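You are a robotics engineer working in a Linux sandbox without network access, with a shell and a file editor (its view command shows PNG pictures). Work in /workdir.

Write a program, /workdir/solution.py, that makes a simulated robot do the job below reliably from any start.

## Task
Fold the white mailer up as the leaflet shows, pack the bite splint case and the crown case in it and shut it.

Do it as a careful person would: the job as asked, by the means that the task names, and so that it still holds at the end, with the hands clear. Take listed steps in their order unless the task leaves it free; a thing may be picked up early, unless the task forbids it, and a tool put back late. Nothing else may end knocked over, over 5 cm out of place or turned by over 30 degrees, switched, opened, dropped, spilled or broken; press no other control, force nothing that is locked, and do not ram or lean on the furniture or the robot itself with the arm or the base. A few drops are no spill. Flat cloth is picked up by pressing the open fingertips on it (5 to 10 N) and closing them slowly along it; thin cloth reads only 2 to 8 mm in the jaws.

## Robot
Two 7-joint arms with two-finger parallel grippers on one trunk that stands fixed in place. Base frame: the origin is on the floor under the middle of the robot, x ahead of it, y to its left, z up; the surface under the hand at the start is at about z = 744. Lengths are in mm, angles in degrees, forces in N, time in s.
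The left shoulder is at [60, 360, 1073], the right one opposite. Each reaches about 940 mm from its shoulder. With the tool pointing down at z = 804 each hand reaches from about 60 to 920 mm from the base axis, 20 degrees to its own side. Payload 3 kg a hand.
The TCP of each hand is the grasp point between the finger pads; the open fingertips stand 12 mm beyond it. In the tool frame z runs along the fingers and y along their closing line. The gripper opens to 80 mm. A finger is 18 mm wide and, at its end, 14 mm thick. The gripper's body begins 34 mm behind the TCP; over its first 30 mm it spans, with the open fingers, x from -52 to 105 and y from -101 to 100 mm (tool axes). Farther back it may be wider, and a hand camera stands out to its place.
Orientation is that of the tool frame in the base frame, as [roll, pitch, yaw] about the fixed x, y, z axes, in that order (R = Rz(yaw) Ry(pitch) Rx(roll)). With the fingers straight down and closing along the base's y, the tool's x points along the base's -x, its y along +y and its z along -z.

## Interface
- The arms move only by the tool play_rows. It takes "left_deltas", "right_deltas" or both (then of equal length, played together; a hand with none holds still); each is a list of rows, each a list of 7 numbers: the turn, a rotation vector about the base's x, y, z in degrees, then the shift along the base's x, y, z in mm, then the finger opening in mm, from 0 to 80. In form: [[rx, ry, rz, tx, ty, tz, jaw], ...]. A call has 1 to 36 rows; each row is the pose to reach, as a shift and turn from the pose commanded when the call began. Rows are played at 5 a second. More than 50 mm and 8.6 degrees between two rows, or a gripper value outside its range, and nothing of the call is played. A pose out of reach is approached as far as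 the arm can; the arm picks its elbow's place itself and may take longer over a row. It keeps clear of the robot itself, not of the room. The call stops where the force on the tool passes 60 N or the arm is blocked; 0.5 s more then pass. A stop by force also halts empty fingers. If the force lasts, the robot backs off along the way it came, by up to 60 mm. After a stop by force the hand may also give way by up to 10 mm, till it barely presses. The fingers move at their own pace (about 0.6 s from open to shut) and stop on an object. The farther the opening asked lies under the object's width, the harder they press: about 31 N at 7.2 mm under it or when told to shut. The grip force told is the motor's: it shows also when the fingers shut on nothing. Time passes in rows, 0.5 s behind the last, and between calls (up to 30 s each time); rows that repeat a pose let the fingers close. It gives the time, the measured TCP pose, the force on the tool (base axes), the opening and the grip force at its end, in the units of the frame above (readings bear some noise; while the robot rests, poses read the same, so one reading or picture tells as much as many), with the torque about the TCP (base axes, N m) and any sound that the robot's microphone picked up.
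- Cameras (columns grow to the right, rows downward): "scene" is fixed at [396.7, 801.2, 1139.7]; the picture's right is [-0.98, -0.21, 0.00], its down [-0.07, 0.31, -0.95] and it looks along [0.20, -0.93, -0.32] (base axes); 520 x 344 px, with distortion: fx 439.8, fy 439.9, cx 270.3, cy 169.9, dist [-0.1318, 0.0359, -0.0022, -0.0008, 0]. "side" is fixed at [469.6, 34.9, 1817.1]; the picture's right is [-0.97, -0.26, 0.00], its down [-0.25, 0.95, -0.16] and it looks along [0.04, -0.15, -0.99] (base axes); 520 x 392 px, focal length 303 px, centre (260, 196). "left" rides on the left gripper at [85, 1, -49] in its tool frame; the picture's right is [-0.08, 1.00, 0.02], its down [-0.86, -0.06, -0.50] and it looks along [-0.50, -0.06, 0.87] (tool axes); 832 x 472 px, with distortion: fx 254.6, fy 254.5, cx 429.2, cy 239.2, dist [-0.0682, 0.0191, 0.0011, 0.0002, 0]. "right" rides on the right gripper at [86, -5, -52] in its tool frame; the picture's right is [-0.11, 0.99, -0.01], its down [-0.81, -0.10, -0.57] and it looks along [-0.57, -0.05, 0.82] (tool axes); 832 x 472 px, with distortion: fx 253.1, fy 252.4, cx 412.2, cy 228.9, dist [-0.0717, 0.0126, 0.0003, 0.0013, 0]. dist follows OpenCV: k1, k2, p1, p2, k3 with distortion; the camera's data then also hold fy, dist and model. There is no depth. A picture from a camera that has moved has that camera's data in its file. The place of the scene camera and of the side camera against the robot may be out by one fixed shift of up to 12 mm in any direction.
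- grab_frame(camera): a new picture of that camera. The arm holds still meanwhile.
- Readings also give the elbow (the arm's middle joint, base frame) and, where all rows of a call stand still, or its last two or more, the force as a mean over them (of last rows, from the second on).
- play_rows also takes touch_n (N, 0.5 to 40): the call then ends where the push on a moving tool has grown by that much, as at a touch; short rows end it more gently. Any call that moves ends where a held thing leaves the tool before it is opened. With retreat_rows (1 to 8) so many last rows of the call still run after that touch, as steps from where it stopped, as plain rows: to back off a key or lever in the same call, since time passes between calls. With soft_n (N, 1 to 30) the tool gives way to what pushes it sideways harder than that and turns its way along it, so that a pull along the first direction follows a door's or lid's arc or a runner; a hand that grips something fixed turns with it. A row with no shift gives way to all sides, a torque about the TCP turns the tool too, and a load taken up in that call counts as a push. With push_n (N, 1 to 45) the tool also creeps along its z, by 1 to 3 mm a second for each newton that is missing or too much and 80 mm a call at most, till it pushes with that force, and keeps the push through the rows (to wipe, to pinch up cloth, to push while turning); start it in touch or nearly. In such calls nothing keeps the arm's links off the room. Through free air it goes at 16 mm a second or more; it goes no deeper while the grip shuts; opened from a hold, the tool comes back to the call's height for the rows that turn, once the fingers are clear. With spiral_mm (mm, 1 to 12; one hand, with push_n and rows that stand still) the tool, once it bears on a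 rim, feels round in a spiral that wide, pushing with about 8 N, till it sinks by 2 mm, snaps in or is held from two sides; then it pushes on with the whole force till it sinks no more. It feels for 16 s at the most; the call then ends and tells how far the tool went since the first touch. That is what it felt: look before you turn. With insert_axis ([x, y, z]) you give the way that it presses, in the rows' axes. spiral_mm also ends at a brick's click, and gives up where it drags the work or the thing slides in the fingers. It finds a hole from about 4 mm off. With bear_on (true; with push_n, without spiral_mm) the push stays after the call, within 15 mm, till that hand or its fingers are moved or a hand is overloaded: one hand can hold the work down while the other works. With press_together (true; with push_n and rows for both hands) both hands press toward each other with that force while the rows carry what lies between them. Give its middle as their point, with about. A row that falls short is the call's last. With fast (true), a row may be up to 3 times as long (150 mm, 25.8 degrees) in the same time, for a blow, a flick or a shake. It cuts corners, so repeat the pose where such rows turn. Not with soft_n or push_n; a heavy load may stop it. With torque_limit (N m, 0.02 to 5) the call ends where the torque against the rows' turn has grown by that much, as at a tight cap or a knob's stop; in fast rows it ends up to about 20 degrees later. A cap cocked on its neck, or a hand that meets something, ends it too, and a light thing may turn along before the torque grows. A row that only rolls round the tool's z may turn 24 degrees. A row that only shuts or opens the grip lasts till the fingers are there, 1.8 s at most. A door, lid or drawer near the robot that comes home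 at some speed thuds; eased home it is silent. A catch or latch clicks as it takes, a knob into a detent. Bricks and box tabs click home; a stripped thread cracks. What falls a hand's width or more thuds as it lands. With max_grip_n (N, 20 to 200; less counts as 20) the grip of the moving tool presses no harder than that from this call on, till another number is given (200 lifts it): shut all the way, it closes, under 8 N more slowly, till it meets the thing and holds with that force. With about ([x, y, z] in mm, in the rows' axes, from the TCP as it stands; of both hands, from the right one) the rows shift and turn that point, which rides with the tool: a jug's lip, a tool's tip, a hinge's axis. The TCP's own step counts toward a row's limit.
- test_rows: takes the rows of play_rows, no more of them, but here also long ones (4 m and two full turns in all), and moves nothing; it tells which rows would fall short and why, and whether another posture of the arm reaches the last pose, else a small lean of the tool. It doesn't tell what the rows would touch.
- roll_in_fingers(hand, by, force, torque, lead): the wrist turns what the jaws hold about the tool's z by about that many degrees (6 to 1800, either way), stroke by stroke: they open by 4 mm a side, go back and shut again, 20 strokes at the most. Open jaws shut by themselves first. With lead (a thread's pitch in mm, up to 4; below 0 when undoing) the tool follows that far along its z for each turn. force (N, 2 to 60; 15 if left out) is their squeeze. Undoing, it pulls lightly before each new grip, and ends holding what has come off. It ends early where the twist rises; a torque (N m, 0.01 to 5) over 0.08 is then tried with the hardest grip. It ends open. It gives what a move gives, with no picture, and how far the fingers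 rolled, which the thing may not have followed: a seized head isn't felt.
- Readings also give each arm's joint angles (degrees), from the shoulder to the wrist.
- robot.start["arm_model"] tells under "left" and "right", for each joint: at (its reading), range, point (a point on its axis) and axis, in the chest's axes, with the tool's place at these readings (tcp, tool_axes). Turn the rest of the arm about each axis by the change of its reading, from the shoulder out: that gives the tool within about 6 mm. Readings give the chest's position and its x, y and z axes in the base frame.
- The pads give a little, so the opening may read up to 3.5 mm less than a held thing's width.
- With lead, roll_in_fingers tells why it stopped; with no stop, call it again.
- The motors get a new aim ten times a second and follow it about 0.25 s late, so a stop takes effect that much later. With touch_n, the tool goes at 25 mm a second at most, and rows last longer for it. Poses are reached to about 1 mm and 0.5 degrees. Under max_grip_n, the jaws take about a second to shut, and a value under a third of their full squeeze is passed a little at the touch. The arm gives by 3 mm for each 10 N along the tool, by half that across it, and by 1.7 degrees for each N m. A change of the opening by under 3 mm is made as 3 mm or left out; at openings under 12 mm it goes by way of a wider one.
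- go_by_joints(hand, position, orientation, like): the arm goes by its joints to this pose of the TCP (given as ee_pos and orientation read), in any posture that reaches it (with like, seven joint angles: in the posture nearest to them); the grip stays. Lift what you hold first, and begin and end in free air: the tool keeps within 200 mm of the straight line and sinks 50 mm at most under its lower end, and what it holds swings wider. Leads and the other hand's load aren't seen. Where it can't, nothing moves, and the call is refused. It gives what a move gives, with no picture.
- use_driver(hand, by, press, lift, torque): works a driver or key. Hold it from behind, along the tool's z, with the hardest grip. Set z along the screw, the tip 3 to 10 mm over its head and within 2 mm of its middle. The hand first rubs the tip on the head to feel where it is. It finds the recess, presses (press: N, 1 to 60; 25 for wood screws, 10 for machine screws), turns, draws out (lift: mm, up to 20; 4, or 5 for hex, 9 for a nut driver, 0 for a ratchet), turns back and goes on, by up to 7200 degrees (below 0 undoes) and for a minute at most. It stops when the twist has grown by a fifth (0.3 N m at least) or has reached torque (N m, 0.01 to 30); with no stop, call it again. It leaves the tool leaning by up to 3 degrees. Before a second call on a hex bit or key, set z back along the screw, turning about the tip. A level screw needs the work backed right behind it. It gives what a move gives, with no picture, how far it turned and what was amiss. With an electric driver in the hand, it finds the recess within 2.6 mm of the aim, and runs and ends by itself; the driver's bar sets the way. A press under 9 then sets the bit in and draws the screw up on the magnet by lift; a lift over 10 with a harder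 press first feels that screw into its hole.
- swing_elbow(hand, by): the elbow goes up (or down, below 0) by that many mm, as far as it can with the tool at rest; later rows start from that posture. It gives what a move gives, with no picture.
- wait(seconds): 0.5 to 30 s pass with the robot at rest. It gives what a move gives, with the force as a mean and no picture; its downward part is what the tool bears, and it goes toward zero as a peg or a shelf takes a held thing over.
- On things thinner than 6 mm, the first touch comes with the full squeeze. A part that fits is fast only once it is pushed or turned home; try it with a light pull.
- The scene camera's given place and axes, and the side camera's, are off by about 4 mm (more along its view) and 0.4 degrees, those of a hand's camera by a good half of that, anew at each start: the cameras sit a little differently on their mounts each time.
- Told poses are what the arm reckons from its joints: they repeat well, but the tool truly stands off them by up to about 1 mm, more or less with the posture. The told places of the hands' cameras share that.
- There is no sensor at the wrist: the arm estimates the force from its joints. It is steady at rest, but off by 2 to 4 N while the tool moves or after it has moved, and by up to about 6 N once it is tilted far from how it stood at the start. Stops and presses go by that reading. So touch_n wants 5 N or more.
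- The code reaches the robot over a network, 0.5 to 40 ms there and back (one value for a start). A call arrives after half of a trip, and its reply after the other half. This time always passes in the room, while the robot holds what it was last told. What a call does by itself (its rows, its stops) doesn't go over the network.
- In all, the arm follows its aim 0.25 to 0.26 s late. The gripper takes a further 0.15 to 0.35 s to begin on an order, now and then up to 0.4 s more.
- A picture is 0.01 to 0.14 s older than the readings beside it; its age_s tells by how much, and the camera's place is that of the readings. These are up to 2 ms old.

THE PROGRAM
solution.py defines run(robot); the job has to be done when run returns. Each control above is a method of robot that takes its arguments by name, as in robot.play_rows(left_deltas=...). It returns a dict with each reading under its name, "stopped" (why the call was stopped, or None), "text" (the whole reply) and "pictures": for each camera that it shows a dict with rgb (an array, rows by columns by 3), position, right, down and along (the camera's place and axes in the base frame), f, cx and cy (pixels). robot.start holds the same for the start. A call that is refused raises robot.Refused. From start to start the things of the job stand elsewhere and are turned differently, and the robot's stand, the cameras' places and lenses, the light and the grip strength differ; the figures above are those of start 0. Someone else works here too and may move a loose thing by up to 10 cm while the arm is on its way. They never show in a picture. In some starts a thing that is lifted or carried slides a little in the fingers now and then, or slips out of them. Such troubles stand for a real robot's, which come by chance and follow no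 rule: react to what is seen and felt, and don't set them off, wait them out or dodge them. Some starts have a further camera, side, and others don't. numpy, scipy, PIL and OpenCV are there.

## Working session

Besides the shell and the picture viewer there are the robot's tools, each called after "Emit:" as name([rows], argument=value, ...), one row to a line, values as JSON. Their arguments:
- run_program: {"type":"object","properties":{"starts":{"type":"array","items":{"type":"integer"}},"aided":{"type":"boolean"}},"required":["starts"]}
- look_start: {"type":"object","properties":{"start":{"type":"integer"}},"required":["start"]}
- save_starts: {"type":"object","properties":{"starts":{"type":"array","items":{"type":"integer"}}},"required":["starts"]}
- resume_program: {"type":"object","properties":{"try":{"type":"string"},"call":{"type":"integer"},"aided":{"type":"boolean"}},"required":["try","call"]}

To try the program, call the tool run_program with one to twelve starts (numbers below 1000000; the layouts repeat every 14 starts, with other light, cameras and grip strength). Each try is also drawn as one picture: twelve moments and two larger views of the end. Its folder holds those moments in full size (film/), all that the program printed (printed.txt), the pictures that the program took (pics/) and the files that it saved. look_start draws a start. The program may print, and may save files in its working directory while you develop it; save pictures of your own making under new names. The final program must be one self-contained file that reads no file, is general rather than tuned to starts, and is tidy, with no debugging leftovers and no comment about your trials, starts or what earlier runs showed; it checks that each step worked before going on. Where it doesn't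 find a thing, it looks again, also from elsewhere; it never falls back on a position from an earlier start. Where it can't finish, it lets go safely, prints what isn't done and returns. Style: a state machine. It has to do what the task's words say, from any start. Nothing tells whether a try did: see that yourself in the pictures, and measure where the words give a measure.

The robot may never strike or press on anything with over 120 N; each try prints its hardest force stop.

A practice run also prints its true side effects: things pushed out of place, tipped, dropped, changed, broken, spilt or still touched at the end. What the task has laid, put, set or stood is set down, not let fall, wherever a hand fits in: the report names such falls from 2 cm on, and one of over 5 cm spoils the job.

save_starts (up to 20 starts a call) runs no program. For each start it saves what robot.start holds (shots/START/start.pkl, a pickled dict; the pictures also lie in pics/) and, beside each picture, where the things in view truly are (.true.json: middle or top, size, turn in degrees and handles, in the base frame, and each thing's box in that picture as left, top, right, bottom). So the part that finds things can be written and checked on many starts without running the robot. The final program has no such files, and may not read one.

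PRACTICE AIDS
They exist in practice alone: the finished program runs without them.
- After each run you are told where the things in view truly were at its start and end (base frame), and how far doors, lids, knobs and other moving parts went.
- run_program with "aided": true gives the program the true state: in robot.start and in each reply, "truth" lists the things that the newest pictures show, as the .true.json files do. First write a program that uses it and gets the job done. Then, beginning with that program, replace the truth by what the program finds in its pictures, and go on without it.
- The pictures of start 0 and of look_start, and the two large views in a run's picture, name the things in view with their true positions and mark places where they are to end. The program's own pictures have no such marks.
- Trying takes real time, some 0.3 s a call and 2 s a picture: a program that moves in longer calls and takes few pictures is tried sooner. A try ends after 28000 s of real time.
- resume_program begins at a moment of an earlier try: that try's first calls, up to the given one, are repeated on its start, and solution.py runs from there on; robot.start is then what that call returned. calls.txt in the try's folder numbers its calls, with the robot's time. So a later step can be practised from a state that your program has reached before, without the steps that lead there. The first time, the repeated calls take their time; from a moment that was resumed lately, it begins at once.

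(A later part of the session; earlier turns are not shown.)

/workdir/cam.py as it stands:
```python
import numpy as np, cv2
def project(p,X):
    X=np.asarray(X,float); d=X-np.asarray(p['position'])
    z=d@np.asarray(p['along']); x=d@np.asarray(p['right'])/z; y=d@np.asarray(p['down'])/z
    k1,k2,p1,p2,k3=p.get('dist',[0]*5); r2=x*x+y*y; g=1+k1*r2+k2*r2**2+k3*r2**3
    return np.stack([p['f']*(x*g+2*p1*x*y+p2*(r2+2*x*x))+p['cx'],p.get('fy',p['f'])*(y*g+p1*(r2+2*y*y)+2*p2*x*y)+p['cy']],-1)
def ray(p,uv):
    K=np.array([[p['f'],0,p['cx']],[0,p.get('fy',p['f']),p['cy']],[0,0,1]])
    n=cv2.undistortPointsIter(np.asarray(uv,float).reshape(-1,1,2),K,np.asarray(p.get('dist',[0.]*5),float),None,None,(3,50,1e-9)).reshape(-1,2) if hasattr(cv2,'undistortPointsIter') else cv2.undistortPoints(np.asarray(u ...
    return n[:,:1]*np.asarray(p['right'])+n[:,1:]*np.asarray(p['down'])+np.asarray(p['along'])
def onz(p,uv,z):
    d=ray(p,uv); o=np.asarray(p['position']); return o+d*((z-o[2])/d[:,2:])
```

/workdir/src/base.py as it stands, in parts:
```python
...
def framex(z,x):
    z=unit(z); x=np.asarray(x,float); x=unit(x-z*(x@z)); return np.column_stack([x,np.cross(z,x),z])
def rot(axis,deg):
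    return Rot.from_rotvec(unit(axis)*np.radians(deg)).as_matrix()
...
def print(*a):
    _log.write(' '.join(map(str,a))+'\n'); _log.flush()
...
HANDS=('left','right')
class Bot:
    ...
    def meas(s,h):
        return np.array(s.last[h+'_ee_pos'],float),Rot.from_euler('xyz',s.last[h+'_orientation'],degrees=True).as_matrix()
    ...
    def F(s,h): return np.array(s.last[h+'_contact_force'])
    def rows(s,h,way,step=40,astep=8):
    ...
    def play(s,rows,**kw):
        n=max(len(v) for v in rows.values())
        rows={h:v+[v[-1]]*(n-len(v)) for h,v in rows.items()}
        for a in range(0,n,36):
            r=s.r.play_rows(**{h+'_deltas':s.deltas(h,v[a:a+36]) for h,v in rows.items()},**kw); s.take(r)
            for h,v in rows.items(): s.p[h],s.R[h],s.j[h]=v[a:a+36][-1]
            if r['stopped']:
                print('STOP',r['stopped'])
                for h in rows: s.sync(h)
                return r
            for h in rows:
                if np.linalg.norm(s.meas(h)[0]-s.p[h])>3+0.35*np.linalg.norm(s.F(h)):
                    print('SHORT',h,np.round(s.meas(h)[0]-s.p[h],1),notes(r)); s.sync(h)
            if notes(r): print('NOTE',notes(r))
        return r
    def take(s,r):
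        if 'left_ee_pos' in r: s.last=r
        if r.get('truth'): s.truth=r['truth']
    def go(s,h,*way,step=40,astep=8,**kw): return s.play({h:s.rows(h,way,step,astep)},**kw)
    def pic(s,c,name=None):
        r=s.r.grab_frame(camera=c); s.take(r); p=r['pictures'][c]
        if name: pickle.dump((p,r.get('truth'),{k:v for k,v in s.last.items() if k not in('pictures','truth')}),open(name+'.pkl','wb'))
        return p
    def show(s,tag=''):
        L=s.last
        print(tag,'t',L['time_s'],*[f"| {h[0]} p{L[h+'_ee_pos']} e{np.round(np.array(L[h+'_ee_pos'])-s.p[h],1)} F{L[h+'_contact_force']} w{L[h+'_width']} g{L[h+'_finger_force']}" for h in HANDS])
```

```bash
cd /workdir; cut -c1-900 runs/003_start11/log.txt; cat > mont.py <<'E'
import sys,glob
from PIL import Image, ImageDraw
import numpy as np
def mont(files,out='v/a.png',cols=2,scale=1,gain=1.3,rot=0):
    ims=[Image.open(f).convert('RGB').rotate(rot) for f in files]
    ims=[m.resize((int(m.width*scale),int(m.height*scale)),Image.LANCZOS).point(lambda v:min(255,int(v*gain))) for m in ims]
    w=max(m.width for m in ims); h=max(m.height for m in ims)
    W=Image.new('RGB',(w*cols,h*-(-len(ims)//cols)))
    for i,m in enumerate(ims):
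        ImageDraw.Draw(m).text((3,3),files[i].split('/')[-1],fill=(255,255,0)); W.paste(m,((i%cols)*w,(i//cols)*h))
    W.save(out)
if __name__=='__main__':
    mont(sys.argv[3:],cols=int(sys.argv[1]),scale=float(sys.argv[2]))
E
python3 mont.py 2 1 $(ls runs/003_start11/pics/*left.png | tail -6)
```

```text
 t 4.3 | l p[500.0, 200.1, 960.3] e[0.  0.1 0.3] F[-0.3, -1.0, 3.7] w80.0 g0.1 | r p[499.7, -99.8, 999.6] e[-0.3  0.2 -0.4] F[-0.4, -0.8, 0.4] w80.0 g0.1
 t 5.6 | l p[500.4, 89.9, 1050.6] e[ 0.4 -0.1  0.6] F[-0.2, -1.9, 4.1] w80.0 g0.1 | r p[499.9, -99.8, 999.5] e[-0.1  0.2 -0.5] F[-0.1, -0.7, 0.2] w80.0 g0.1
 t 6.6 | l p[500.2, 90.3, 1050.2] e[0.2 0.3 0.2] F[-0.4, -2.2, 4.0] w80.0 g0.0 | r p[499.8, -99.9, 999.6] e[-0.2  0.1 -0.4] F[-0.2, -0.6, 0.3] w80.0 g0.1
 t 9.5 | l p[500.3, 90.3, 1050.2] e[0.3 0.3 0.2] F[-0.4, -2.3, 4.0] w80.0 g0.1 | r p[499.6, -99.6, 999.6] e[-0.4  0.4 -0.4] F[0.2, -0.1, 0.1] w80.0 g0.0
 t 12.5 | l p[500.2, 90.3, 1050.2] e[0.2 0.3 0.2] F[-0.3, -2.3, 4.0] w80.0 g0.1 | r p[500.0, -100.0, 999.6] e[ 0.   0.  -0.4] F[0.9, -0.8, 0.3] w0.0 g40.3
 t 19.3 | l p[500.2, 90.3, 1050.2] e[0.2 0.3 0.2] F[0.0, -3.0, 3.6] w80.0 g0.0 | r p[499.4, -99.5, 999.8] e[-0.6  0.5 -0.2] F[0.7, -0.7, -0.4] w0.0 g39.8
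 t 22.3 | l p[500.2, 90.2, 1050.2] e[0.2 0.2 0.2] F[0.6, -2.9, 2.9] w80.0 g0.1 | r p[499.9, -99.7, 999.5] e[-0.1  0.3 -0.5] F[0.8, -0.5, 0.5] w79.4 g0.0
 t 29.8 | l p[499.9, 89.8, 1050.0] e[-0.1 -0.2  0. ] F[-0.5, -3.2, 4.3] w80.0 g0.1 | r p[499.5, 29.3, 985.5] e[-0.5 -0.7  0.5] F[0.7, 0.4, 0.3] w19.8 g0.0
0 0 right hand would fall short: row 15, 16, 17, 18, 19, 20, 21, 22, 23, 24, 25, 26, 27, 28, 29, 30, 31, 32, 33, 34, 35, 36 (row 15: the arm would meet the other arm; short by 8.0 mm and 0.0 degrees; no clear posture reaches the last pose from here; it does with the tool turned by [21.0, 21.0, 0.0] degrees about the base axes) ['stopped', 'text', 'right hand would fall short', 'truth', 'pictures']
90 -90 right hand would fall short: row 13, 14, 15, 16, 17, 18, 19, 20, 21, 22, 23, 24, 25, 26, 27, 28, 29, 30, 31, 32, 33, 34, 35, 36 (row 13: the arm would meet the other arm; short by 8.0 mm and 0.0 degrees; no clear posture reaches the last pose from here) ['stopped', 'text', 'right hand would fall short', 'truth', 'pictures']
-90 90 right hand would fall short: row 17, 18, 19, 20, 21, 22, 23, 24, 25, 26, 27, 28, 29, 30, 31, 32, 33, 34, 35, 36 (row 17: the arm would meet the other arm; short by 7.0 mm and 0.0 degrees; no clear posture reaches the last pose from here) ['stopped', 'text', 'right hand would fall short', 'truth', 'pictures']
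```

View /workdir/v/a.png

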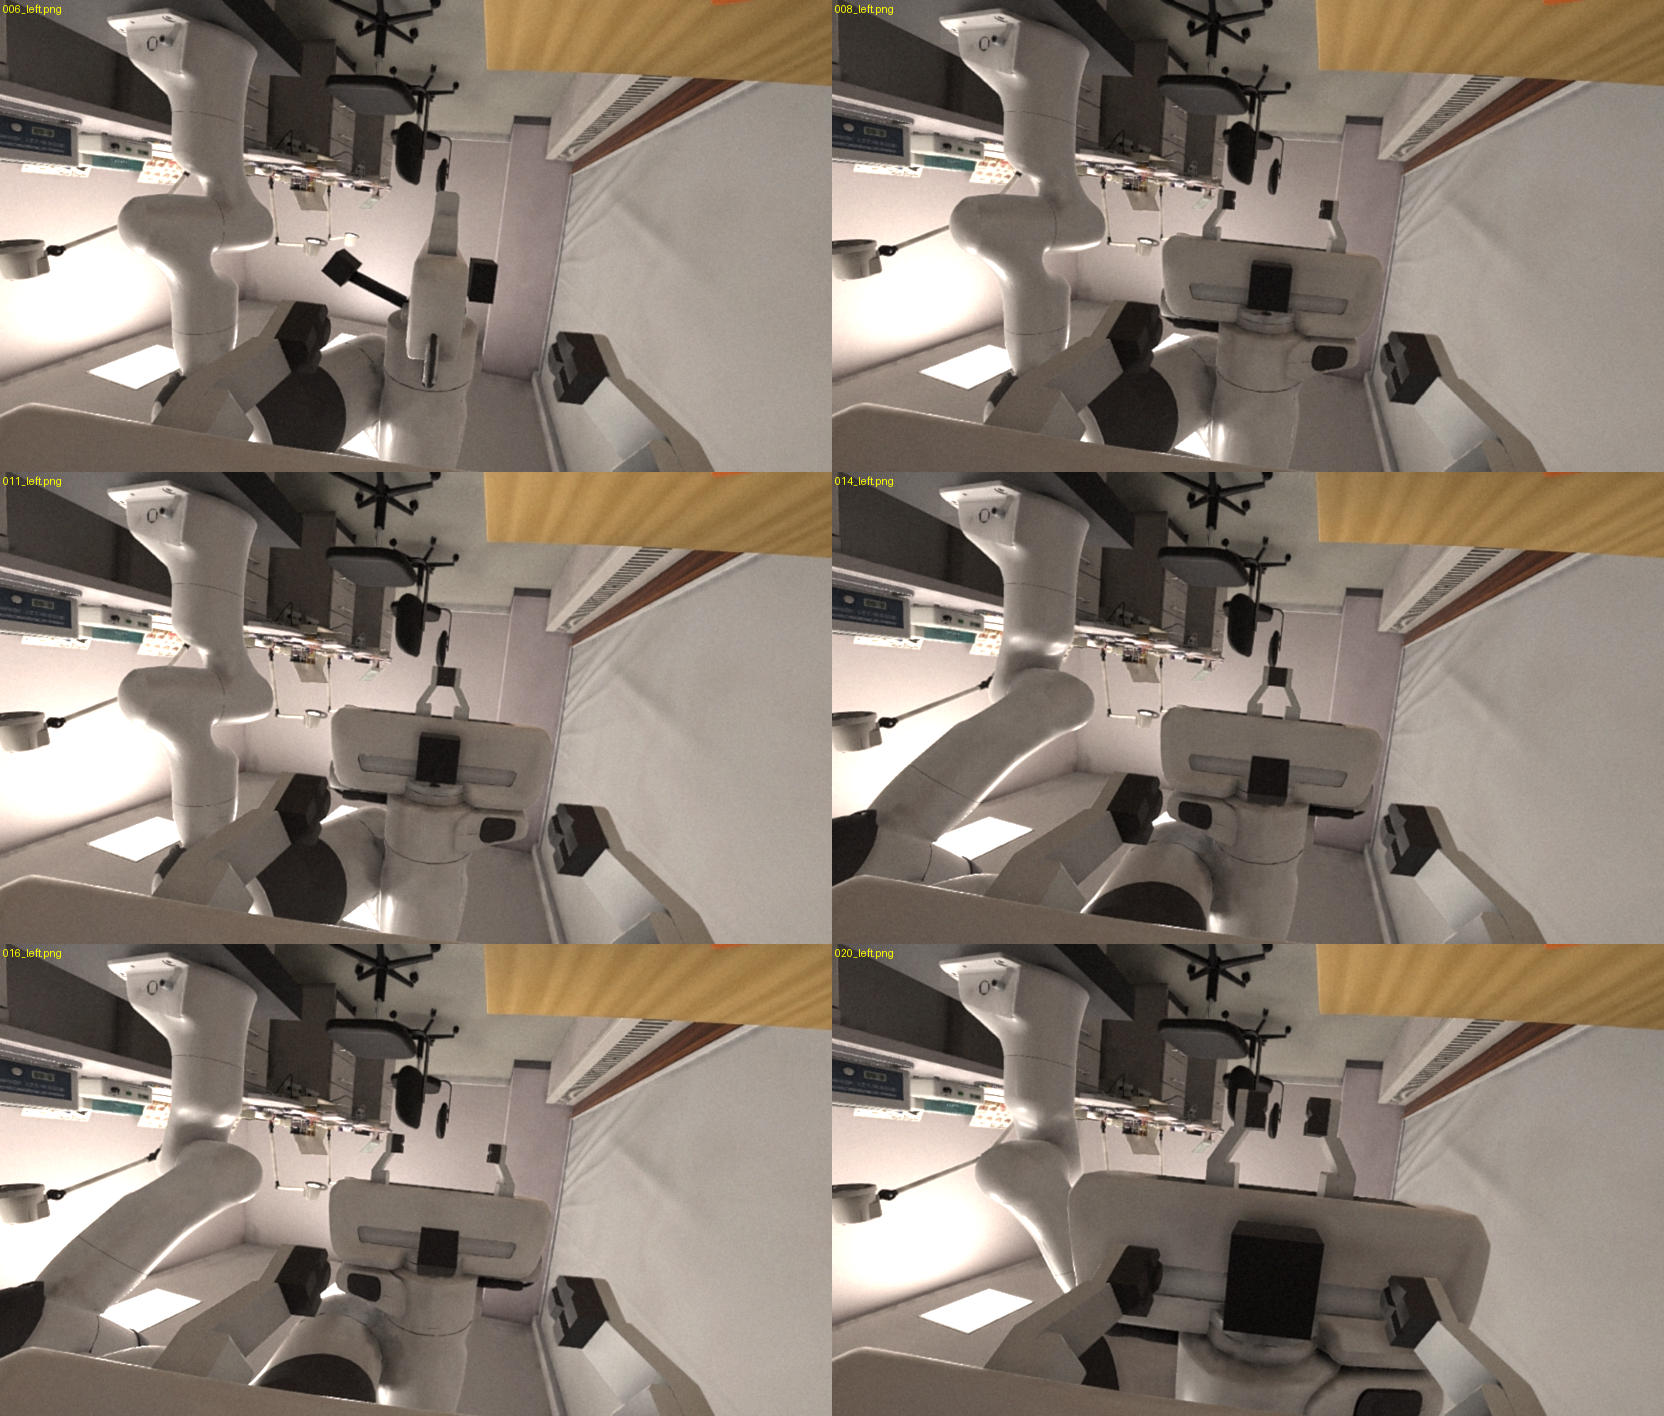

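```bash
cd /workdir; cat > t.py <<'E'
from PIL import Image
from cam import *; import pickle
from scipy.spatial.transform import Rotation as Rot
def view(n,ax,ur,zr,S,off=0,g=10):
    p,_,L=pickle.load(open(f'runs/003_start11/{n}.pkl','rb'))
    R=Rot.from_euler('xyz',L['right_orientation'],degrees=True).as_matrix(); c=np.array(L['right_ee_pos'])
    u,z=np.meshgrid(np.arange(*ur,1/S),np.arange(*zr,1/S))
    X=np.stack([u,0*u+off,z] if ax==0 else [0*u+off,u,z],-1)@R.T+c
    uv=project(p,X).astype(np.float32)
    o=cv2.remap(p['rgb'],uv[...,0],uv[...,1],cv2.INTER_CUBIC); o=np.clip(o*1.3,0,255).astype(np.uint8)
    for k in range(ur[0],ur[1],g): o[::4,int((k-ur[0])*S)]=(255,0,0) if k%50==0 else (0,120,255)
    for k in range(zr[0],zr[1],g): o[int((k-zr[0])*S),::4]=(255,0,0) if k%50==0 else (0,120,255)
    return o
a=np.hstack([view('g0',0,(-80,120),(-200,20),3),view('g2',1,(-120,120),(-200,20),3),view('g5',1,(-40,40),(-90,20),6,-8)])
Image.fromarray(a).save('v/b.png')
import glob
for i in range(20):
    d=pickle.load(open(f'shots/{i}/start.pkl','rb')); o=[]
    for h in('left','right'):
        R=Rot.from_euler('xyz',d[h+'_orientation'],degrees=True).as_matrix(); p=d['pictures'][h]
        o+=[np.round((p['position']-d[h+'_ee_pos'])@R),np.round(p['along']@R,2),p['f']]
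    print(*o)
E
python3 t.py
```

```text
[ 85.   2. -49.] [-0.5  -0.06  0.87] 254.6 [ 86.  -4. -52.] [-0.57 -0.05  0.82] 253.1
[ 89.  -2. -54.] [-0.55  0.    0.83] 313.1 [ 90.   3. -48.] [-0.61  0.04  0.79] 268.1
[ 90.  -0. -49.] [-0.6   0.06  0.8 ] 260.9 [ 91.   1. -52.] [-0.6  -0.02  0.8 ] 257.2
[ 89.   2. -50.] [-0.51 -0.06  0.86] 222.4 [ 84.   4. -50.] [-0.62  0.06  0.79] 251.0
[ 84.  -5. -49.] [-0.59 -0.05  0.8 ] 269.9 [ 86.   0. -52.] [-0.62 -0.04  0.78] 272.7
[ 88.   4. -50.] [-0.63 -0.    0.78] 238.0 [ 82.  -3. -48.] [-0.63 -0.06  0.78] 256.8
[ 91.  -2. -50.] [-0.61 -0.01  0.79] 253.8 [ 94.  -1. -53.] [-0.59 -0.06  0.8 ] 254.2
[ 90.   2. -54.] [-0.56 -0.05  0.83] 243.1 [ 89.  -5. -54.] [-0.58  0.05  0.81] 308.5
[ 86.   6. -50.] [-0.56 -0.05  0.83] 297.4 [ 90.   1. -50.] [-0.62  0.04  0.78] 247.1
[ 93.   7. -54.] [-0.51 -0.01  0.86] 268.8 [ 90.   2. -52.] [-0.59 -0.03  0.8 ] 293.1
[ 85.  -3. -51.] [-0.57 -0.06  0.82] 225.2 [ 87.   3. -54.] [-0.59  0.05  0.81] 263.2
[ 88.  -4. -55.] [-0.61 -0.03  0.79] 301.2 [ 94.  -2. -54.] [-0.59  0.06  0.81] 234.5
[ 90.   0. -51.] [-0.5   0.    0.87] 235.7 [ 92.   4. -51.] [-0.53 -0.04  0.85] 240.4
[ 91.  -4. -50.] [-0.62  0.05  0.78] 389.2 [ 92.  -0. -55.] [-0.56  0.01  0.83] 220.5
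[ 89.   4. -49.] [-0.55 -0.05  0.84] 231.2 [ 89.  -4. -53.] [-0.53  0.05  0.85] 255.7
[ 86.  -2. -49.] [-0.6   0.03  0.8 ] 256.5 [ 89.  -4. -50.] [-0.53 -0.02  0.85] 265.5
[ 92.   6. -50.] [-0.56 -0.04  0.83] 232.8 [ 85.  -5. -49.] [-0.58  0.05  0.81] 240.7
[ 84.   7. -50.] [-0.57 -0.02  0.82] 269.8 [ 94.  -1. -54.] [-0.49  0.04  0.87] 289.2
[ 86.   6. -52.] [-0.57 -0.04  0.82] 271.1 [ 82.   5. -49.] [-0.5   0.03  0.87] 326.9
[ 84.  -4. -51.] [-0.57 -0.06  0.82] 262.6 [ 93.   3. -52.] [-0.54 -0.04  0.84] 255.7
```

View /workdir/v/b.png

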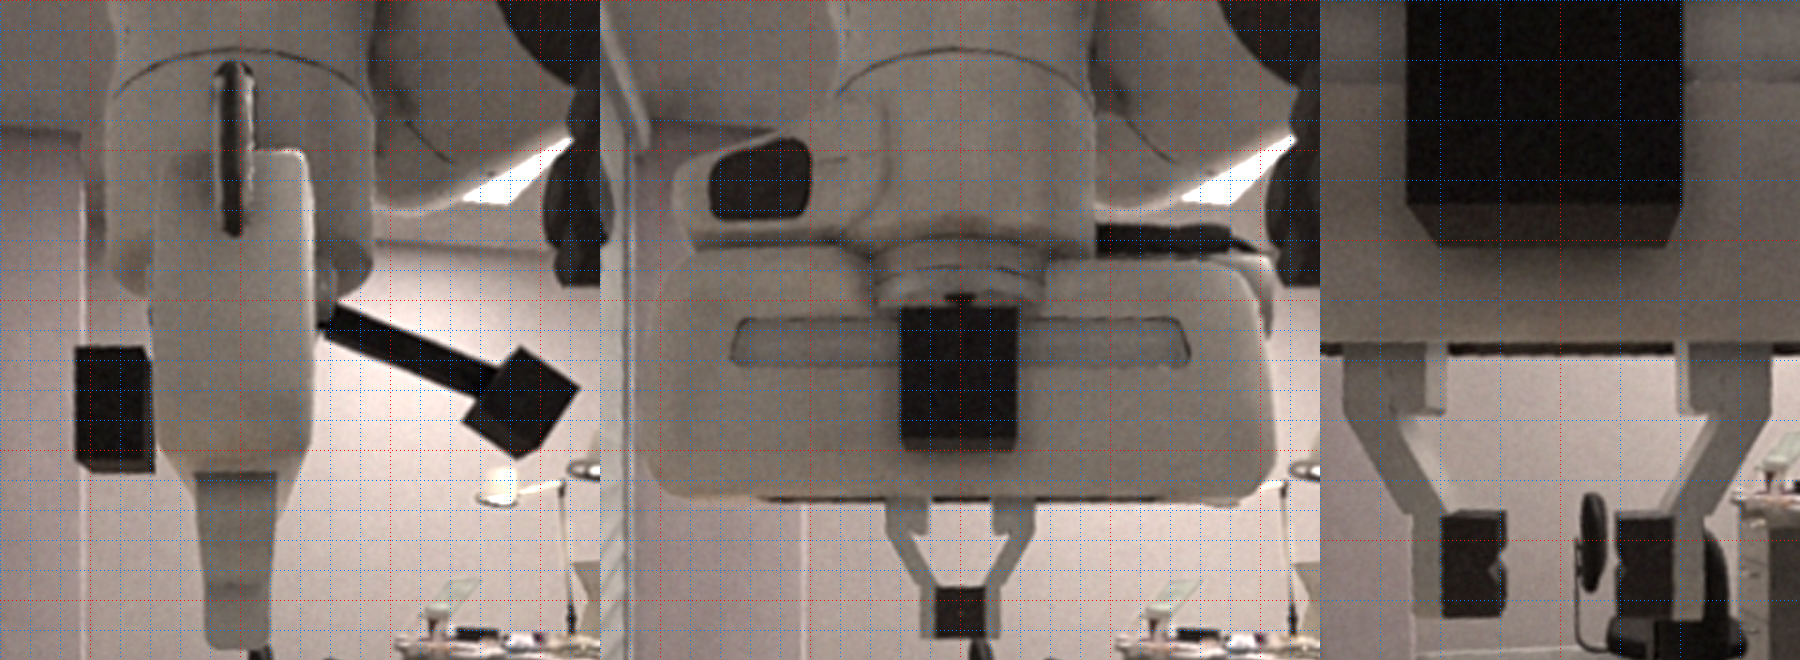

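```bash
cd /workdir; cat >> src/base.py <<'E'

SH={'front wall':'F','back wall':'B','lid':'lid','tuck flap':'tuck','left lid wing':'Lw','right lid wing':'Rw','left front ear':'LFe','right front ear':'RFe','left back ear':'LBe','right back ear':'RBe','left outer wall':'Lo','left wall top':'Lt','left inner wall':'Li','right outer wall':'Ro','right wall top':'Rt','right inner wall':'Ri'}
class Box(Bot):
    def settruth(s,z=None):
        T={t['name']:t for t in s.truth}; m=T['white mailer']
        s.B=rot([0,0,1],m['yaw']); s.o=np.array([*m['centre'][:2],z or m['foot_top_z'][0]])
    def W(s,p): return s.o+s.B@np.asarray(p,float)
    def wp(s,p,R,j=None,pt=(0,0,12)):
        return (s.W(np.asarray(p,float)-R@np.asarray(pt,float)),s.B@R,j)
    def tip(s,h,pt=(0,0,12)):
        p,R=s.meas(h); return (p+R@np.array(pt,float)-s.o)@s.B
    def st(s,tag='',cams=()):
        for c in cams: s.pic(c)
        T={t['name']:t for t in s.truth or []}; m=T.get('white mailer')
        a=' '.join(f"{v}={T['white mailer '+k]['now']:.0f}" for k,v in SH.items() if 'white mailer '+k in T and abs(T['white mailer '+k]['now'])>0.5)
        f=lambda v:','.join(f'{x:.1f}' for x in v)
        print(tag,f"t{s.last['time_s']:.0f}",*[f"|{h[0]} {f(s.tip(h))} F {f(s.F(h)@s.B)} w{s.last[h+'_width']:.1f}" for h in HANDS],'|',a,'|',m and (f((np.array(m['centre'])-s.o)@s.B),m['yaw'],m['tilt']))
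def tool(yaw=0,lx=0,ly=0):
    """fingers down, camera toward the box front; yaw about z; then the wrist leans to +x by lx and to +y by ly"""
    return rot([1,0,0],-ly)@rot([0,1,0],lx)@rot([0,0,1],yaw)@framex([0,0,-1],[0,-1,0])
def cs(a): return np.cos(np.radians(a)),np.sin(np.radians(a))
E
cat > src/e3.py <<'E'
def run(robot):
    b=Box(robot); b.settruth()
    RL=tool(-90,-25); RR=tool(0,0)
    b.go('left',b.wp([-120,0,100],RL,70),b.wp([-120,0,15],RL,70))
    b.go('left',b.wp([-120,0,-10],RL),touch_n=6,step=2); b.st('touch')
    b.go('left',(b.p['left']-[0,0,5],)); b.st('press')
    b.go('right',b.wp([40,-140,120],RR,0),b.wp([40,-140,10],RR,0))
    b.go('right',b.wp([40,-140,-10],RR,0),touch_n=6,step=2); b.st('touch')
    for k in range(3):
        b.go('right',(b.p['right']-[0,0,1],)); b.st('press'); b.show()
    z=b.tip('right')[2]
    pt=(-9,0,12)
    b.go('right',b.wp([40,-126,z+0.7],RR,0,pt)); b.st('up');b.show()
    for y in (-121,-120,-119,-118):
        b.go('right',b.wp([40,y,z+0.7],RR,0,pt)); b.st(f'y{y}')
    for a in (5,10,20,30,40,50,60):
        c,s=cs(a); b.go('right',b.wp([40,-56.5-61.5*c,z+0.7+61.5*s],RR,0,pt),step=4); b.st(f'a{a}')
    b.pic('right')
    b.go('right',b.wp([40,-130,70],RR,0,pt),step=8); b.st('rel',['left'])
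    for a in (90,110,130,150):
        b.go('right',b.wp([40,-130,70],RR,0,pt),b.wp([40,-130,8],RR,0,pt))
        b.go('right',*[b.wp([40,-56.5-50*cs(t)[0]-1.5*cs(t)[1],1.5+50*cs(t)[1]-1.5*cs(t)[0]],RR,0,pt) for t in range(10,a+1,10)],step=6); b.st(f'held{a}')
        b.go('right',b.wp([40,-60,90],RR,0,pt),step=8); b.st('rel',['left'])
        b.take(robot.wait(seconds=10)); b.st('wait')
E
cat src/base.py src/e3.py > solution.py
```

```text
(no output)
```

Emit:
run_program(starts=[11], aided=true)

```text
start 11: the program ran to its end; ended at 104 s after 43 calls; force stops 0; side effects: mailer left side is still touched; picture: runs/004_start11/film.png
truly, at the start (base frame, mm): white mailer middle [614.0, 134.0, 736.0], turned -79.0 degrees; bite splint case middle [764.0, -119.0, 744.0], turned 118.0 degrees; white mailer inside top [618.0, 135.0, 737.0], turned -79.0 degrees; crown case middle [496.0, 419.0, 744.0], turned 100.0 degrees; white mailer right inner wall middle [650.0, -52.0, 736.0], turned to 0.0 degrees (shut 90.0, open 0.0); white mailer right front ear middle [550.0, 9.0, 736.0], turned to -0.0 degrees (shut 90.0, open 0.0); white mailer right wall top middle [644.0, -18.0, 736.0], turned to 0.0 degrees (shut 90.0, open 0.0); white mailer right outer wall middle [637.0, 16.0, 736.0], turned to -0.0 degrees (shut 90.0, open 0.0); white mailer left inner wall middle [578.0, 320.0, 736.0], turned to 0.0 degrees (shut 90.0, open 0.0); white mailer left wall top middle [585.0, 286.0, 736.0], turned to 0.0 degrees (shut 90.0, open 0.0); white mailer right back ear middle [720.0, 43.0, 736.0], turned to 0.0 degrees (shut 90.0, open 0.0); white mailer front wall middle [528.0, 117.0, 736.0], turned to 0.0 degrees (shut 90.0, open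 0.0); white mailer left outer wall middle [591.0, 252.0, 736.0], turned to -0.0 degrees (shut 90.0, open 0.0); white mailer left front ear middle [508.0, 225.0, 736.0], turned to -0.0 degrees (shut 90.0, open 0.0); white mailer left back ear middle [678.0, 258.0, 736.0], turned to 0.0 degrees (shut 90.0, open 0.0); white mailer back wall middle [701.0, 151.0, 736.0], turned to -0.0 degrees (shut 90.0, open 0.0)
truly, at the end (base frame, mm): white mailer middle [616.0, 134.0, 736.0], turned -78.0 degrees; bite splint case middle [764.0, -119.0, 744.0], turned 118.0 degrees; white mailer inside top [620.0, 135.0, 738.0], turned -78.0 degrees; crown case middle [496.0, 419.0, 744.0], turned 100.0 degrees; white mailer left outer wall middle [592.0, 252.0, 736.0], turned to -0.0 degrees (shut 90.0, open 0.0); white mailer left wall top middle [585.0, 286.0, 736.0], turned to 0.1 degrees (shut 90.0, open 0.0); white mailer left inner wall middle [579.0, 320.0, 736.0], turned to -0.0 degrees (shut 90.0, open 0.0); white mailer left front ear middle [509.0, 225.0, 736.0], turned to -0.0 degrees (shut 90.0, open 0.0); white mailer left back ear middle [679.0, 260.0, 736.0], turned to 0.0 degrees (shut 90.0, open 0.0); white mailer front wall middle [530.0, 117.0, 736.0], turned to 0.0 degrees (shut 90.0, open 0.0); white mailer right front ear middle [553.0, 9.0, 736.0], turned to -0.0 degrees (shut 90.0, open 0.0); white mailer right outer wall middle [640.0, 17.0, 736.0], turned to -0.0 degrees (shut 90.0, open 0.0); white mailer back wall middle [703.0, 152.0, 736.0], turned to -0.0 degrees (shut 90.0, open 0.0); white mailer right wall top middle [647.0, -17.0, 736.0], turned to -0.0 degrees (shut 90.0, open 0.0); white mailer left lid wing middle [768.0, 268.0, 736.0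], turned to 0.0 degrees (shut 90.0, open 0.0); white mailer right inner wall middle [654.0, -51.0, 736.0], turned to 0.0 degrees (shut 90.0, open 0.0)
truly, parts that move: white mailer right inner wall turns from 90 (shut) to 0 (open) degrees: 0 at the start, 0 to 0 on the way, 0 at the end; white mailer right front ear turns from 90 (shut) to 0 (open) degrees: -0 at the start, -0 to -0 on the way, -0 at the end; white mailer right wall top turns from 90 (shut) to 0 (open) degrees: 0 at the start, 0 to 0 on the way, -0 at the end; white mailer right outer wall turns from 90 (shut) to 0 (open) degrees: -0 at the start, -0 to -0 on the way, -0 at the end; white mailer left inner wall turns from 90 (shut) to 0 (open) degrees: 0 at the start, 0 to 0 on the way, -0 at the end; white mailer left wall top turns from 90 (shut) to 0 (open) degrees: 0 at the start, 0 to 0.1 on the way, 0.1 at the end; white mailer right back ear turns from 90 (shut) to 0 (open) degrees: 0 at the start, 0 to 0 on the way, 0 at the end; white mailer front wall turns from 90 (shut) to 0 (open) degrees: 0 at the start, 0 to 0 on the way, 0 at the end
```

```bash
cd /workdir; cat > L <<'E'
#!/bin/bash
ls -d /workdir/runs/* | sort | tail -1
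E
chmod +x L; cut -c1-400 $(./L)/log.txt
```

```text
STOP stopped in row 6 (left hand): the force on the tool changed by as much as was asked; the commanded pose now lies on the row's line, as far along as the tool got
touch t5 |l -120.9,-0.3,7.6 F 0.6,-1.4,3.3 w69.9 |r 218.5,-100.3,242.5 F 1.1,0.1,0.0 w80.0 |  | ('0.0,0.0,2.0', -79.0, 0)
press t6 |l -120.8,-0.2,7.3 F -0.9,-4.1,14.7 w70.1 |r 218.5,-100.4,242.6 F 1.3,0.2,-0.1 w80.0 |  | ('0.0,0.0,2.0', -79.0, 0)
STOP stopped in row 7 (right hand): the force on the tool changed by as much as was asked; the commanded pose now lies on the row's line, as far along as the tool got
touch t10 |l -120.9,-0.3,7.6 F 0.8,-1.3,3.8 w69.9 |r 40.0,-140.5,0.4 F 0.0,-0.3,2.0 w0.0 |  | ('0.0,0.0,2.0', -79.0, 0)
press t11 |l -120.9,-0.3,7.6 F 0.9,-1.1,3.6 w69.9 |r 39.9,-140.3,0.4 F 0.2,-2.4,3.5 w0.0 |  | ('0.0,0.0,2.0', -79.0, 0)
 t 10.8 | l p[589.7, 257.6, 752.5] e[0. 0. 5.] F[-0.9, -1.1, 3.6] w69.9 g0.3 | r p[483.9, 68.0, 746.4] e[0.2 0.1 1. ] F[-2.3, -0.7, 3.5] w0.0 g39.9
press t12 |l -120.9,-0.3,7.6 F 0.7,-1.1,3.5 w69.9 |r 39.9,-140.3,0.4 F 1.1,-1.6,5.2 w0.0 |  | ('0.0,0.0,2.0', -79.0, 0)
 t 11.5 | l p[589.7, 257.6, 752.5] e[0. 0. 5.] F[-0.9, -0.9, 3.5] w69.9 g0.6 | r p[483.9, 68.0, 746.4] e[0.2 0.1 2. ] F[-1.4, -1.4, 5.2] w0.0 g41.0
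press t12 |l -120.9,-0.3,7.6 F 0.7,-0.9,3.4 w69.9 |r 40.0,-140.3,0.4 F 1.6,-2.3,7.5 w0.0 |  | ('0.0,0.0,2.0', -79.0, 0)
 t 12.3 | l p[589.7, 257.6, 752.5] e[0. 0. 5.] F[-0.7, -0.9, 3.4] w69.9 g0.2 | r p[483.9, 68.0, 746.4] e[0.2 0.1 3. ] F[-2.0, -2.0, 7.5] w0.0 g39.9
up t13 |l -120.9,-0.3,7.6 F 1.0,-1.0,3.7 w69.9 |r 40.5,-134.5,0.2 F 0.6,-0.3,-0.2 w0.0 |  | ('0.0,0.0,2.0', -79.0, 0)
 t 13.0 | l p[589.7, 257.6, 752.5] e[0. 0. 5.] F[-0.8, -1.2, 3.7] w69.9 g0.4 | r p[489.7, 68.6, 746.2] e[ 0.6 -0.4 -0.9] F[-0.2, -0.6, -0.2] w0.0 g40.8
y-121 t14 |l -120.8,-0.3,7.6 F 0.8,-1.4,4.0 w69.9 |r 40.0,-129.6,1.0 F 0.6,-0.2,-0.9 w0.0 |  | ('0.0,0.0,2.0', -79.0, 0)
y-120 t14 |l -120.9,-0.2,7.6 F 0.9,-1.1,4.0 w69.9 |r 39.4,-128.3,1.2 F 0.6,-0.3,-0.9 w0.0 |  | ('0.2,1.0,2.0', -79.0, 0)
y-119 t15 |l -120.9,-0.2,7.6 F 1.0,-0.7,3.7 w69.9 |r 39.6,-127.4,1.0 F 0.5,-0.4,-0.5 w0.0 |  | ('0.2,1.0,2.0', -79.0, 0)
y-118 t16 |l -120.9,-0.2,7.6 F 0.9,-0.5,3.7 w69.9 |r 39.9,-126.5,1.1 F 0.6,-0.3,-0.2 w0.0 |  | ('-0.6,2.2,2.0', -78.0, 0)
a5 t17 |l -120.9,-0.2,7.6 F 1.0,-0.4,3.6 w69.9 |r 40.2,-126.6,6.2 F 1.2,0.3,-0.6 w0.0 |  | ('-0.6,2.2,2.0', -78.0, 0)
a10 t18 |l -120.9,-0.3,7.6 F 1.1,-0.4,2.9 w69.9 |r 40.0,-125.7,11.7 F 0.6,0.1,-0.1 w0.0 |  | ('-0.6,2.2,2.0', -78.0, 0)
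a20 t19 |l -120.9,-0.3,7.6 F 0.8,-1.0,3.5 w69.9 |r 40.5,-122.5,22.1 F 0.5,-0.5,0.2 w0.0 |  | ('-0.6,2.2,2.0', -78.0, 0)
a30 t20 |l -120.9,-0.3,7.6 F 0.9,-0.9,3.4 w69.9 |r 40.0,-118.3,31.5 F 0.3,0.4,0.2 w0.0 |  | ('-0.6,2.2,2.0', -78.0, 0)
a40 t21 |l -120.9,-0.3,7.6 F 1.3,-0.8,3.4 w69.9 |r 39.7,-112.0,41.2 F -1.1,0.1,0.0 w0.0 |  | ('-0.6,2.2,2.0', -78.0, 0)
a50 t22 |l -120.9,-0.3,7.6 F 1.4,-0.8,3.5 w69.9 |r 40.3,-104.8,48.1 F 0.4,0.2,0.3 w0.0 |  | ('-0.6,2.2,2.0', -78.0, 0)
a60 t23 |l -120.9,-0.3,7.6 F 1.0,-0.9,3.8 w69.9 |r 39.7,-96.4,53.5 F -0.1,-0.5,0.1 w0.0 |  | ('-0.6,2.2,2.0', -78.0, 0)
rel t25 |l -120.8,-0.3,7.6 F 1.0,-0.6,3.1 w69.9 |r 40.0,-138.6,69.6 F 0.1,-0.5,-0.5 w0.0 |  | ('-0.6,2.2,2.0', -78.0, 0)
held90 t31 |l -120.9,-0.3,7.6 F 1.4,-0.7,3.8 w69.9 |r 40.2,-66.8,52.0 F 1.7,0.1,0.0 w0.0 |  | ('-0.6,2.2,2.0', -78.0, 0)
rel t33 |l -120.9,-0.3,7.6 F 1.1,-0.5,3.7 w69.9 |r 40.3,-69.0,89.9 F 1.1,0.7,-1.1 w0.0 |  | ('-0.6,2.2,2.0', -78.0, 0)
wait t43 |l -120.8,-0.3,7.6 F 1.1,-0.5,3.3 w69.9 |r 40.2,-69.0,89.8 F 1.0,0.6,-1.3 w0.0 |  | ('-0.6,2.2,2.0', -78.0, 0)
held110 t50 |l -120.8,-0.3,7.6 F 1.6,-1.4,3.4 w69.9 |r 40.1,-49.5,48.0 F 0.6,-0.3,-0.3 w0.0 |  | ('-0.6,2.2,2.0', -78.0, 0)
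rel t52 |l -120.8,-0.3,7.6 F 1.4,-1.6,3.8 w69.9 |r 40.1,-68.8,89.9 F 0.9,-0.3,-0.2 w0.0 |  | ('-0.6,2.2,2.0', -78.0, 0)
wait t62 |l -120.8,-0.3,7.6 F 1.6,-1.2,3.0 w69.9 |r 40.0,-68.7,89.7 F 0.8,-0.4,-0.3 w0.0 |  | ('-0.6,2.2,2.0', -78.0, 0)
held130 t70 |l -120.9,-0.3,7.6 F 1.5,-1.4,3.8 w70.1 |r 40.6,-34.8,40.8 F -0.4,0.4,1.4 w0.0 |  | ('0.4,2.0,2.0', -78.0, 0)
rel t72 |l -120.9,-0.3,7.6 F 1.8,-1.0,3.0 w69.9 |r 40.4,-68.4,89.7 F -0.9,1.4,-0.1 w0.0 |  | ('0.4,2.0,2.0', -78.0, 0)
wait t83 |l -120.8,-0.3,7.6 F 1.6,-0.8,3.0 w69.9 |r 40.5,-68.5,89.9 F -0.6,1.2,-0.2 w0.0 |  | ('0.4,2.0,2.0', -78.0, 0)
held150 t91 |l -120.8,-0.3,7.6 F 1.6,-1.1,3.5 w69.9 |r 39.8,-22.7,27.6 F 0.4,-0.7,-0.3 w0.0 |  | ('0.4,2.0,2.0', -78.0, 0)
rel t94 |l -120.8,-0.3,7.6 F 1.7,-0.6,2.5 w69.9 |r 40.4,-68.3,89.6 F 0.8,-0.2,-0.3 w0.0 |  | ('0.4,2.0,2.0', -78.0, 0)
wait t104 |l -120.9,-0.3,7.6 F 1.8,-0.9,3.2 w69.9 |r 40.3,-68.4,89.6 F 0.9,-0.2,-0.1 w0.0 |  | ('0.4,2.0,2.0', -78.0, 0)
```

```bash
cd /workdir; python3 - <<'E'
s=open('src/e3.py').read()
s=s.replace("b.go('left',(b.p['left']-[0,0,5],)); b.st('press')","b.go('left',*[(None,)]*5,push_n=25,bear_on=True); b.st('press')")
s=s.replace("""    for k in range(3):
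        b.go('right',(b.p['right']-[0,0,1],)); b.st('press'); b.show()
""","").replace(";b.show()","").replace("(-121,-120,-119,-118)","(-120,-118)").replace("seconds=10","seconds=5")
open('src/e3.py','w').write(s)
E
cat src/base.py src/e3.py > solution.py
```

```text
(no output)
```

Emit:
run_program(starts=[11], aided=true)

```text
start 11: the program ran to its end; ended at 82 s after 38 calls; force stops 0; side effects: mailer left side is still touched; picture: runs/005_start11/film.png
truly, at the start (base frame, mm): white mailer middle [614.0, 134.0, 736.0], turned -79.0 degrees; bite splint case middle [764.0, -119.0, 744.0], turned 118.0 degrees; white mailer inside top [618.0, 135.0, 737.0], turned -79.0 degrees; crown case middle [496.0, 419.0, 744.0], turned 100.0 degrees; white mailer right inner wall middle [650.0, -52.0, 736.0], turned to 0.0 degrees (shut 90.0, open 0.0); white mailer right front ear middle [550.0, 9.0, 736.0], turned to -0.0 degrees (shut 90.0, open 0.0); white mailer right wall top middle [644.0, -18.0, 736.0], turned to 0.0 degrees (shut 90.0, open 0.0); white mailer right outer wall middle [637.0, 16.0, 736.0], turned to -0.0 degrees (shut 90.0, open 0.0); white mailer left inner wall middle [578.0, 320.0, 736.0], turned to 0.0 degrees (shut 90.0, open 0.0); white mailer left wall top middle [585.0, 286.0, 736.0], turned to 0.0 degrees (shut 90.0, open 0.0); white mailer right back ear middle [720.0, 43.0, 736.0], turned to 0.0 degrees (shut 90.0, open 0.0); white mailer front wall middle [528.0, 117.0, 736.0], turned to 0.0 degrees (shut 90.0, open 0.0); white mailer left outer wall middle [591.0, 252.0, 736.0], turned to -0.0 degrees (shut 90.0, open 0.0); white mailer left front ear middle [508.0, 225.0, 736.0], turned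 to -0.0 degrees (shut 90.0, open 0.0); white mailer left back ear middle [678.0, 258.0, 736.0], turned to 0.0 degrees (shut 90.0, open 0.0); white mailer back wall middle [701.0, 151.0, 736.0], turned to -0.0 degrees (shut 90.0, open 0.0)
truly, at the end (base frame, mm): white mailer middle [616.0, 133.0, 736.0], turned -79.0 degrees; bite splint case middle [764.0, -119.0, 744.0], turned 118.0 degrees; white mailer inside top [620.0, 134.0, 738.0], turned -79.0 degrees; crown case middle [496.0, 419.0, 744.0], turned 100.0 degrees; white mailer left outer wall middle [593.0, 251.0, 736.0], turned to -0.0 degrees (shut 90.0, open 0.0); white mailer left wall top middle [586.0, 285.0, 736.0], turned to 0.3 degrees (shut 90.0, open 0.0); white mailer left inner wall middle [580.0, 318.0, 736.0], turned to -0.0 degrees (shut 90.0, open 0.0); white mailer left front ear middle [510.0, 224.0, 737.0], turned to 0.0 degrees (shut 90.0, open 0.0); white mailer left back ear middle [680.0, 257.0, 736.0], turned to 0.1 degrees (shut 90.0, open 0.0); white mailer front wall middle [530.0, 116.0, 737.0], turned to 1.3 degrees (shut 90.0, open 0.0); white mailer right front ear middle [552.0, 8.0, 737.0], turned to -0.0 degrees (shut 90.0, open 0.0); white mailer right outer wall middle [639.0, 15.0, 736.0], turned to -0.0 degrees (shut 90.0, open 0.0); white mailer back wall middle [703.0, 150.0, 736.0], turned to -0.0 degrees (shut 90.0, open 0.0); white mailer right wall top middle [646.0, -19.0, 736.0], turned to -0.0 degrees (shut 90.0, open 0.0); white mailer left lid wing middle [768.0, 265.0, 736.0], turned to 0.1 degrees (shut 90.0, open 0.0); white mailer right inner wall middle [653.0, -53.0, 736.0], turned to 0.0 degrees (shut 90.0, open 0.0)
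truly, parts that move: white mailer right inner wall turns from 90 (shut) to 0 (open) degrees: 0 at the start, 0 to 0 on the way, 0 at the end; white mailer right front ear turns from 90 (shut) to 0 (open) degrees: -0 at the start, -0 to -0 on the way, -0 at the end; white mailer right wall top turns from 90 (shut) to 0 (open) degrees: 0 at the start, 0 to 0 on the way, -0 at the end; white mailer right outer wall turns from 90 (shut) to 0 (open) degrees: -0 at the start, -0 to -0 on the way, -0 at the end; white mailer left inner wall turns from 90 (shut) to 0 (open) degrees: 0 at the start, 0 to 0 on the way, -0 at the end; white mailer left wall top turns from 90 (shut) to 0 (open) degrees: 0 at the start, 0 to 0.3 on the way, 0.3 at the end; white mailer right back ear turns from 90 (shut) to 0 (open) degrees: 0 at the start, 0 to 0 on the way, -0 at the end; white mailer front wall turns from 90 (shut) to 0 (open) degrees: 0 at the start, 0 to 1.3 on the way, 1.3 at the end
```

```bash
cd /workdir; cut -c1-300 $(./L)/log.txt
```

```text
STOP stopped in row 5 (left hand): the force on the tool changed by as much as was asked; the commanded pose now lies on the row's line, as far along as the tool got
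touch t5 |l -120.1,-0.3,7.6 F 1.9,-1.6,3.1 w69.9 |r 218.6,-100.3,242.5 F 0.7,1.0,-0.3 w80.0 |  | ('0.0,0.0,2.0', -79.0, 0)
press t6 |l -119.1,0.8,7.2 F -4.6,-7.1,25.1 w70.1 |r 218.6,-100.8,242.8 F 0.9,1.4,-0.3 w80.0 |  | ('1.2,0.8,2.0', -79.0, 0)
STOP stopped in row 7 (right hand): the force on the tool changed by as much as was asked; the commanded pose now lies on the row's line, as far along as the tool got
touch t11 |l -119.1,0.8,7.2 F -4.5,-7.0,25.0 w70.1 |r 39.6,-141.0,0.3 F 0.6,1.7,0.0 w0.0 |  | ('1.2,0.8,2.0', -79.0, 0)
up t12 |l -119.1,0.8,7.2 F -4.3,-7.0,25.3 w70.1 |r 40.1,-134.9,0.8 F 0.9,-0.5,0.0 w0.0 |  | ('1.2,0.8,2.0', -79.0, 0)
y-120 t12 |l -119.1,0.9,7.2 F -4.5,-7.0,25.3 w70.1 |r 40.3,-127.9,0.8 F 0.8,0.5,0.2 w0.0 |  | ('1.2,0.8,2.0', -79.0, 0)
y-118 t13 |l -118.9,1.0,7.2 F -3.8,-6.2,24.6 w70.1 |r 40.3,-127.4,1.2 F 2.4,-2.6,0.6 w0.0 |  | ('1.4,1.8,2.0', -79.0, 0)
a5 t14 |l -118.9,1.1,7.2 F -4.6,-7.2,25.3 w70.1 |r 40.8,-126.3,6.6 F 0.1,-0.3,0.3 w0.0 | F=1 | ('1.4,1.8,2.0', -79.0, 0)
a10 t15 |l -118.9,1.1,7.2 F -4.4,-7.1,25.3 w70.1 |r 40.7,-125.6,11.3 F 1.0,0.3,0.5 w0.0 | F=1 | ('1.4,1.8,2.0', -79.0, 0)
a20 t16 |l -118.9,1.1,7.2 F -4.3,-7.1,25.2 w70.1 |r 40.5,-122.6,22.0 F 0.0,0.7,0.2 w0.0 | F=1 | ('1.4,1.8,2.0', -79.0, 0)
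a30 t17 |l -118.8,1.1,7.2 F -4.5,-6.9,24.7 w70.1 |r 40.6,-118.2,32.4 F 0.8,0.3,-0.3 w0.0 | F=1 | ('1.4,1.8,2.0', -79.0, 0)
a40 t19 |l -118.8,1.1,7.2 F -4.2,-6.8,25.0 w70.1 |r 40.1,-112.3,40.7 F 0.6,-0.7,-1.4 w0.0 | F=1 | ('1.4,1.8,2.0', -79.0, 0)
a50 t20 |l -118.8,1.1,7.2 F -4.3,-7.1,25.5 w70.1 |r 40.2,-104.8,48.3 F 1.4,0.3,-0.5 w0.0 | F=1 | ('1.4,1.8,2.0', -79.0, 0)
a60 t21 |l -118.8,1.1,7.2 F -4.4,-7.2,25.6 w70.1 |r 40.2,-95.5,53.8 F 0.2,-0.6,-1.1 w0.0 | F=1 | ('1.4,1.8,2.0', -79.0, 0)
rel t23 |l -118.8,1.2,7.2 F -4.4,-7.1,25.6 w70.1 |r 40.3,-138.8,70.1 F -0.5,0.2,0.0 w0.0 | F=1 | ('1.4,1.8,2.0', -79.0, 0)
held90 t29 |l -118.8,1.2,7.2 F -4.2,-6.7,25.1 w70.1 |r 40.3,-67.0,51.8 F 0.3,-0.1,-1.2 w0.0 | F=1 | ('1.4,1.8,2.0', -79.0, 0)
rel t30 |l -118.8,1.2,7.2 F -4.2,-6.6,24.7 w70.1 |r 40.1,-68.6,89.5 F 0.7,0.1,0.0 w0.0 | F=1 | ('1.4,1.8,2.0', -79.0, 0)
wait t36 |l -118.7,1.3,7.2 F -4.1,-6.5,25.1 w70.1 |r 40.0,-68.6,89.4 F 0.8,0.0,0.1 w0.0 | F=1 | ('1.4,1.8,2.0', -79.0, 0)
held110 t43 |l -118.7,1.3,7.2 F -3.8,-6.2,24.8 w70.1 |r 40.7,-49.6,49.4 F 1.3,-0.2,-0.1 w0.0 | F=1 | ('1.4,1.8,2.0', -79.0, 0)
rel t44 |l -118.7,1.3,7.2 F -4.0,-6.1,24.6 w70.1 |r 40.5,-69.1,90.1 F 0.6,-0.8,-0.9 w0.0 | F=1 | ('1.4,1.8,2.0', -79.0, 0)
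wait t50 |l -118.6,1.2,7.3 F -3.7,-6.1,24.7 w70.1 |r 40.3,-69.0,90.0 F 0.9,-0.8,-0.9 w0.0 | F=1 | ('1.4,1.8,2.0', -79.0, 0)
held130 t58 |l -118.6,1.2,7.3 F -3.6,-6.2,25.3 w70.1 |r 40.8,-34.4,40.9 F 0.4,0.6,0.2 w0.0 | F=1 | ('1.4,1.8,2.0', -79.0, 0)
rel t60 |l -118.6,1.2,7.3 F -3.8,-5.9,24.6 w70.1 |r 40.8,-68.2,89.7 F -0.0,0.4,-0.5 w0.0 | F=1 | ('1.4,1.8,2.0', -79.0, 0)
wait t65 |l -118.6,1.3,7.3 F -3.6,-5.8,24.5 w70.1 |r 40.8,-68.6,90.1 F 0.3,-0.1,-0.5 w0.0 | F=1 | ('1.4,1.8,2.0', -79.0, 0)
held150 t74 |l -118.5,1.3,7.3 F -4.5,-7.1,25.1 w70.1 |r 41.2,-22.5,28.3 F -0.4,0.3,-0.1 w0.0 | F=1 | ('1.4,1.8,2.0', -79.0, 0)
rel t76 |l -118.5,1.3,7.3 F -4.4,-6.7,24.9 w70.1 |r 40.8,-68.5,90.1 F 0.4,0.4,-1.2 w0.0 | F=1 | ('1.4,1.8,2.0', -79.0, 0)
wait t82 |l -118.4,1.3,7.3 F -4.1,-6.6,24.9 w70.1 |r 40.7,-68.6,90.0 F 0.5,0.1,-1.1 w0.0 | F=1 | ('1.4,1.8,2.0', -79.0, 0)
```

```bash
cd /workdir; python3 - <<'E'
s=open('src/e3.py').read()
s=s.replace("(-120,-118)","(-118,-116,-114.5)").replace("61.5","58").replace("(5,10,20,30,40,50,60)","(3,6,10,20,40,60)")
open('src/e3.py','w').write(s)
s=open('src/base.py').read()
s=s.replace("def st(s,tag='',cams=()):","def st(s,tag='',cams=(),hands=None):").replace("""w{s.last[h+'_width']:.1f}" for h in HANDS]""","""w{s.last[h+'_width']:.1f}" for h in hands or s.moved]""").replace("        n=max(len(v) for v in rows.values())","        n=max(len(v) for v in rows.values()); s.moved=list(rows)").replace("s.n=0","s.moved=HANDS").replace("print('STOP',r['stopped'])","print('STOP',r['stopped'][:90])")
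open('src/base.py','w').write(s)
E
cat src/base.py src/e3.py > solution.py
```

```text
(no output)
```

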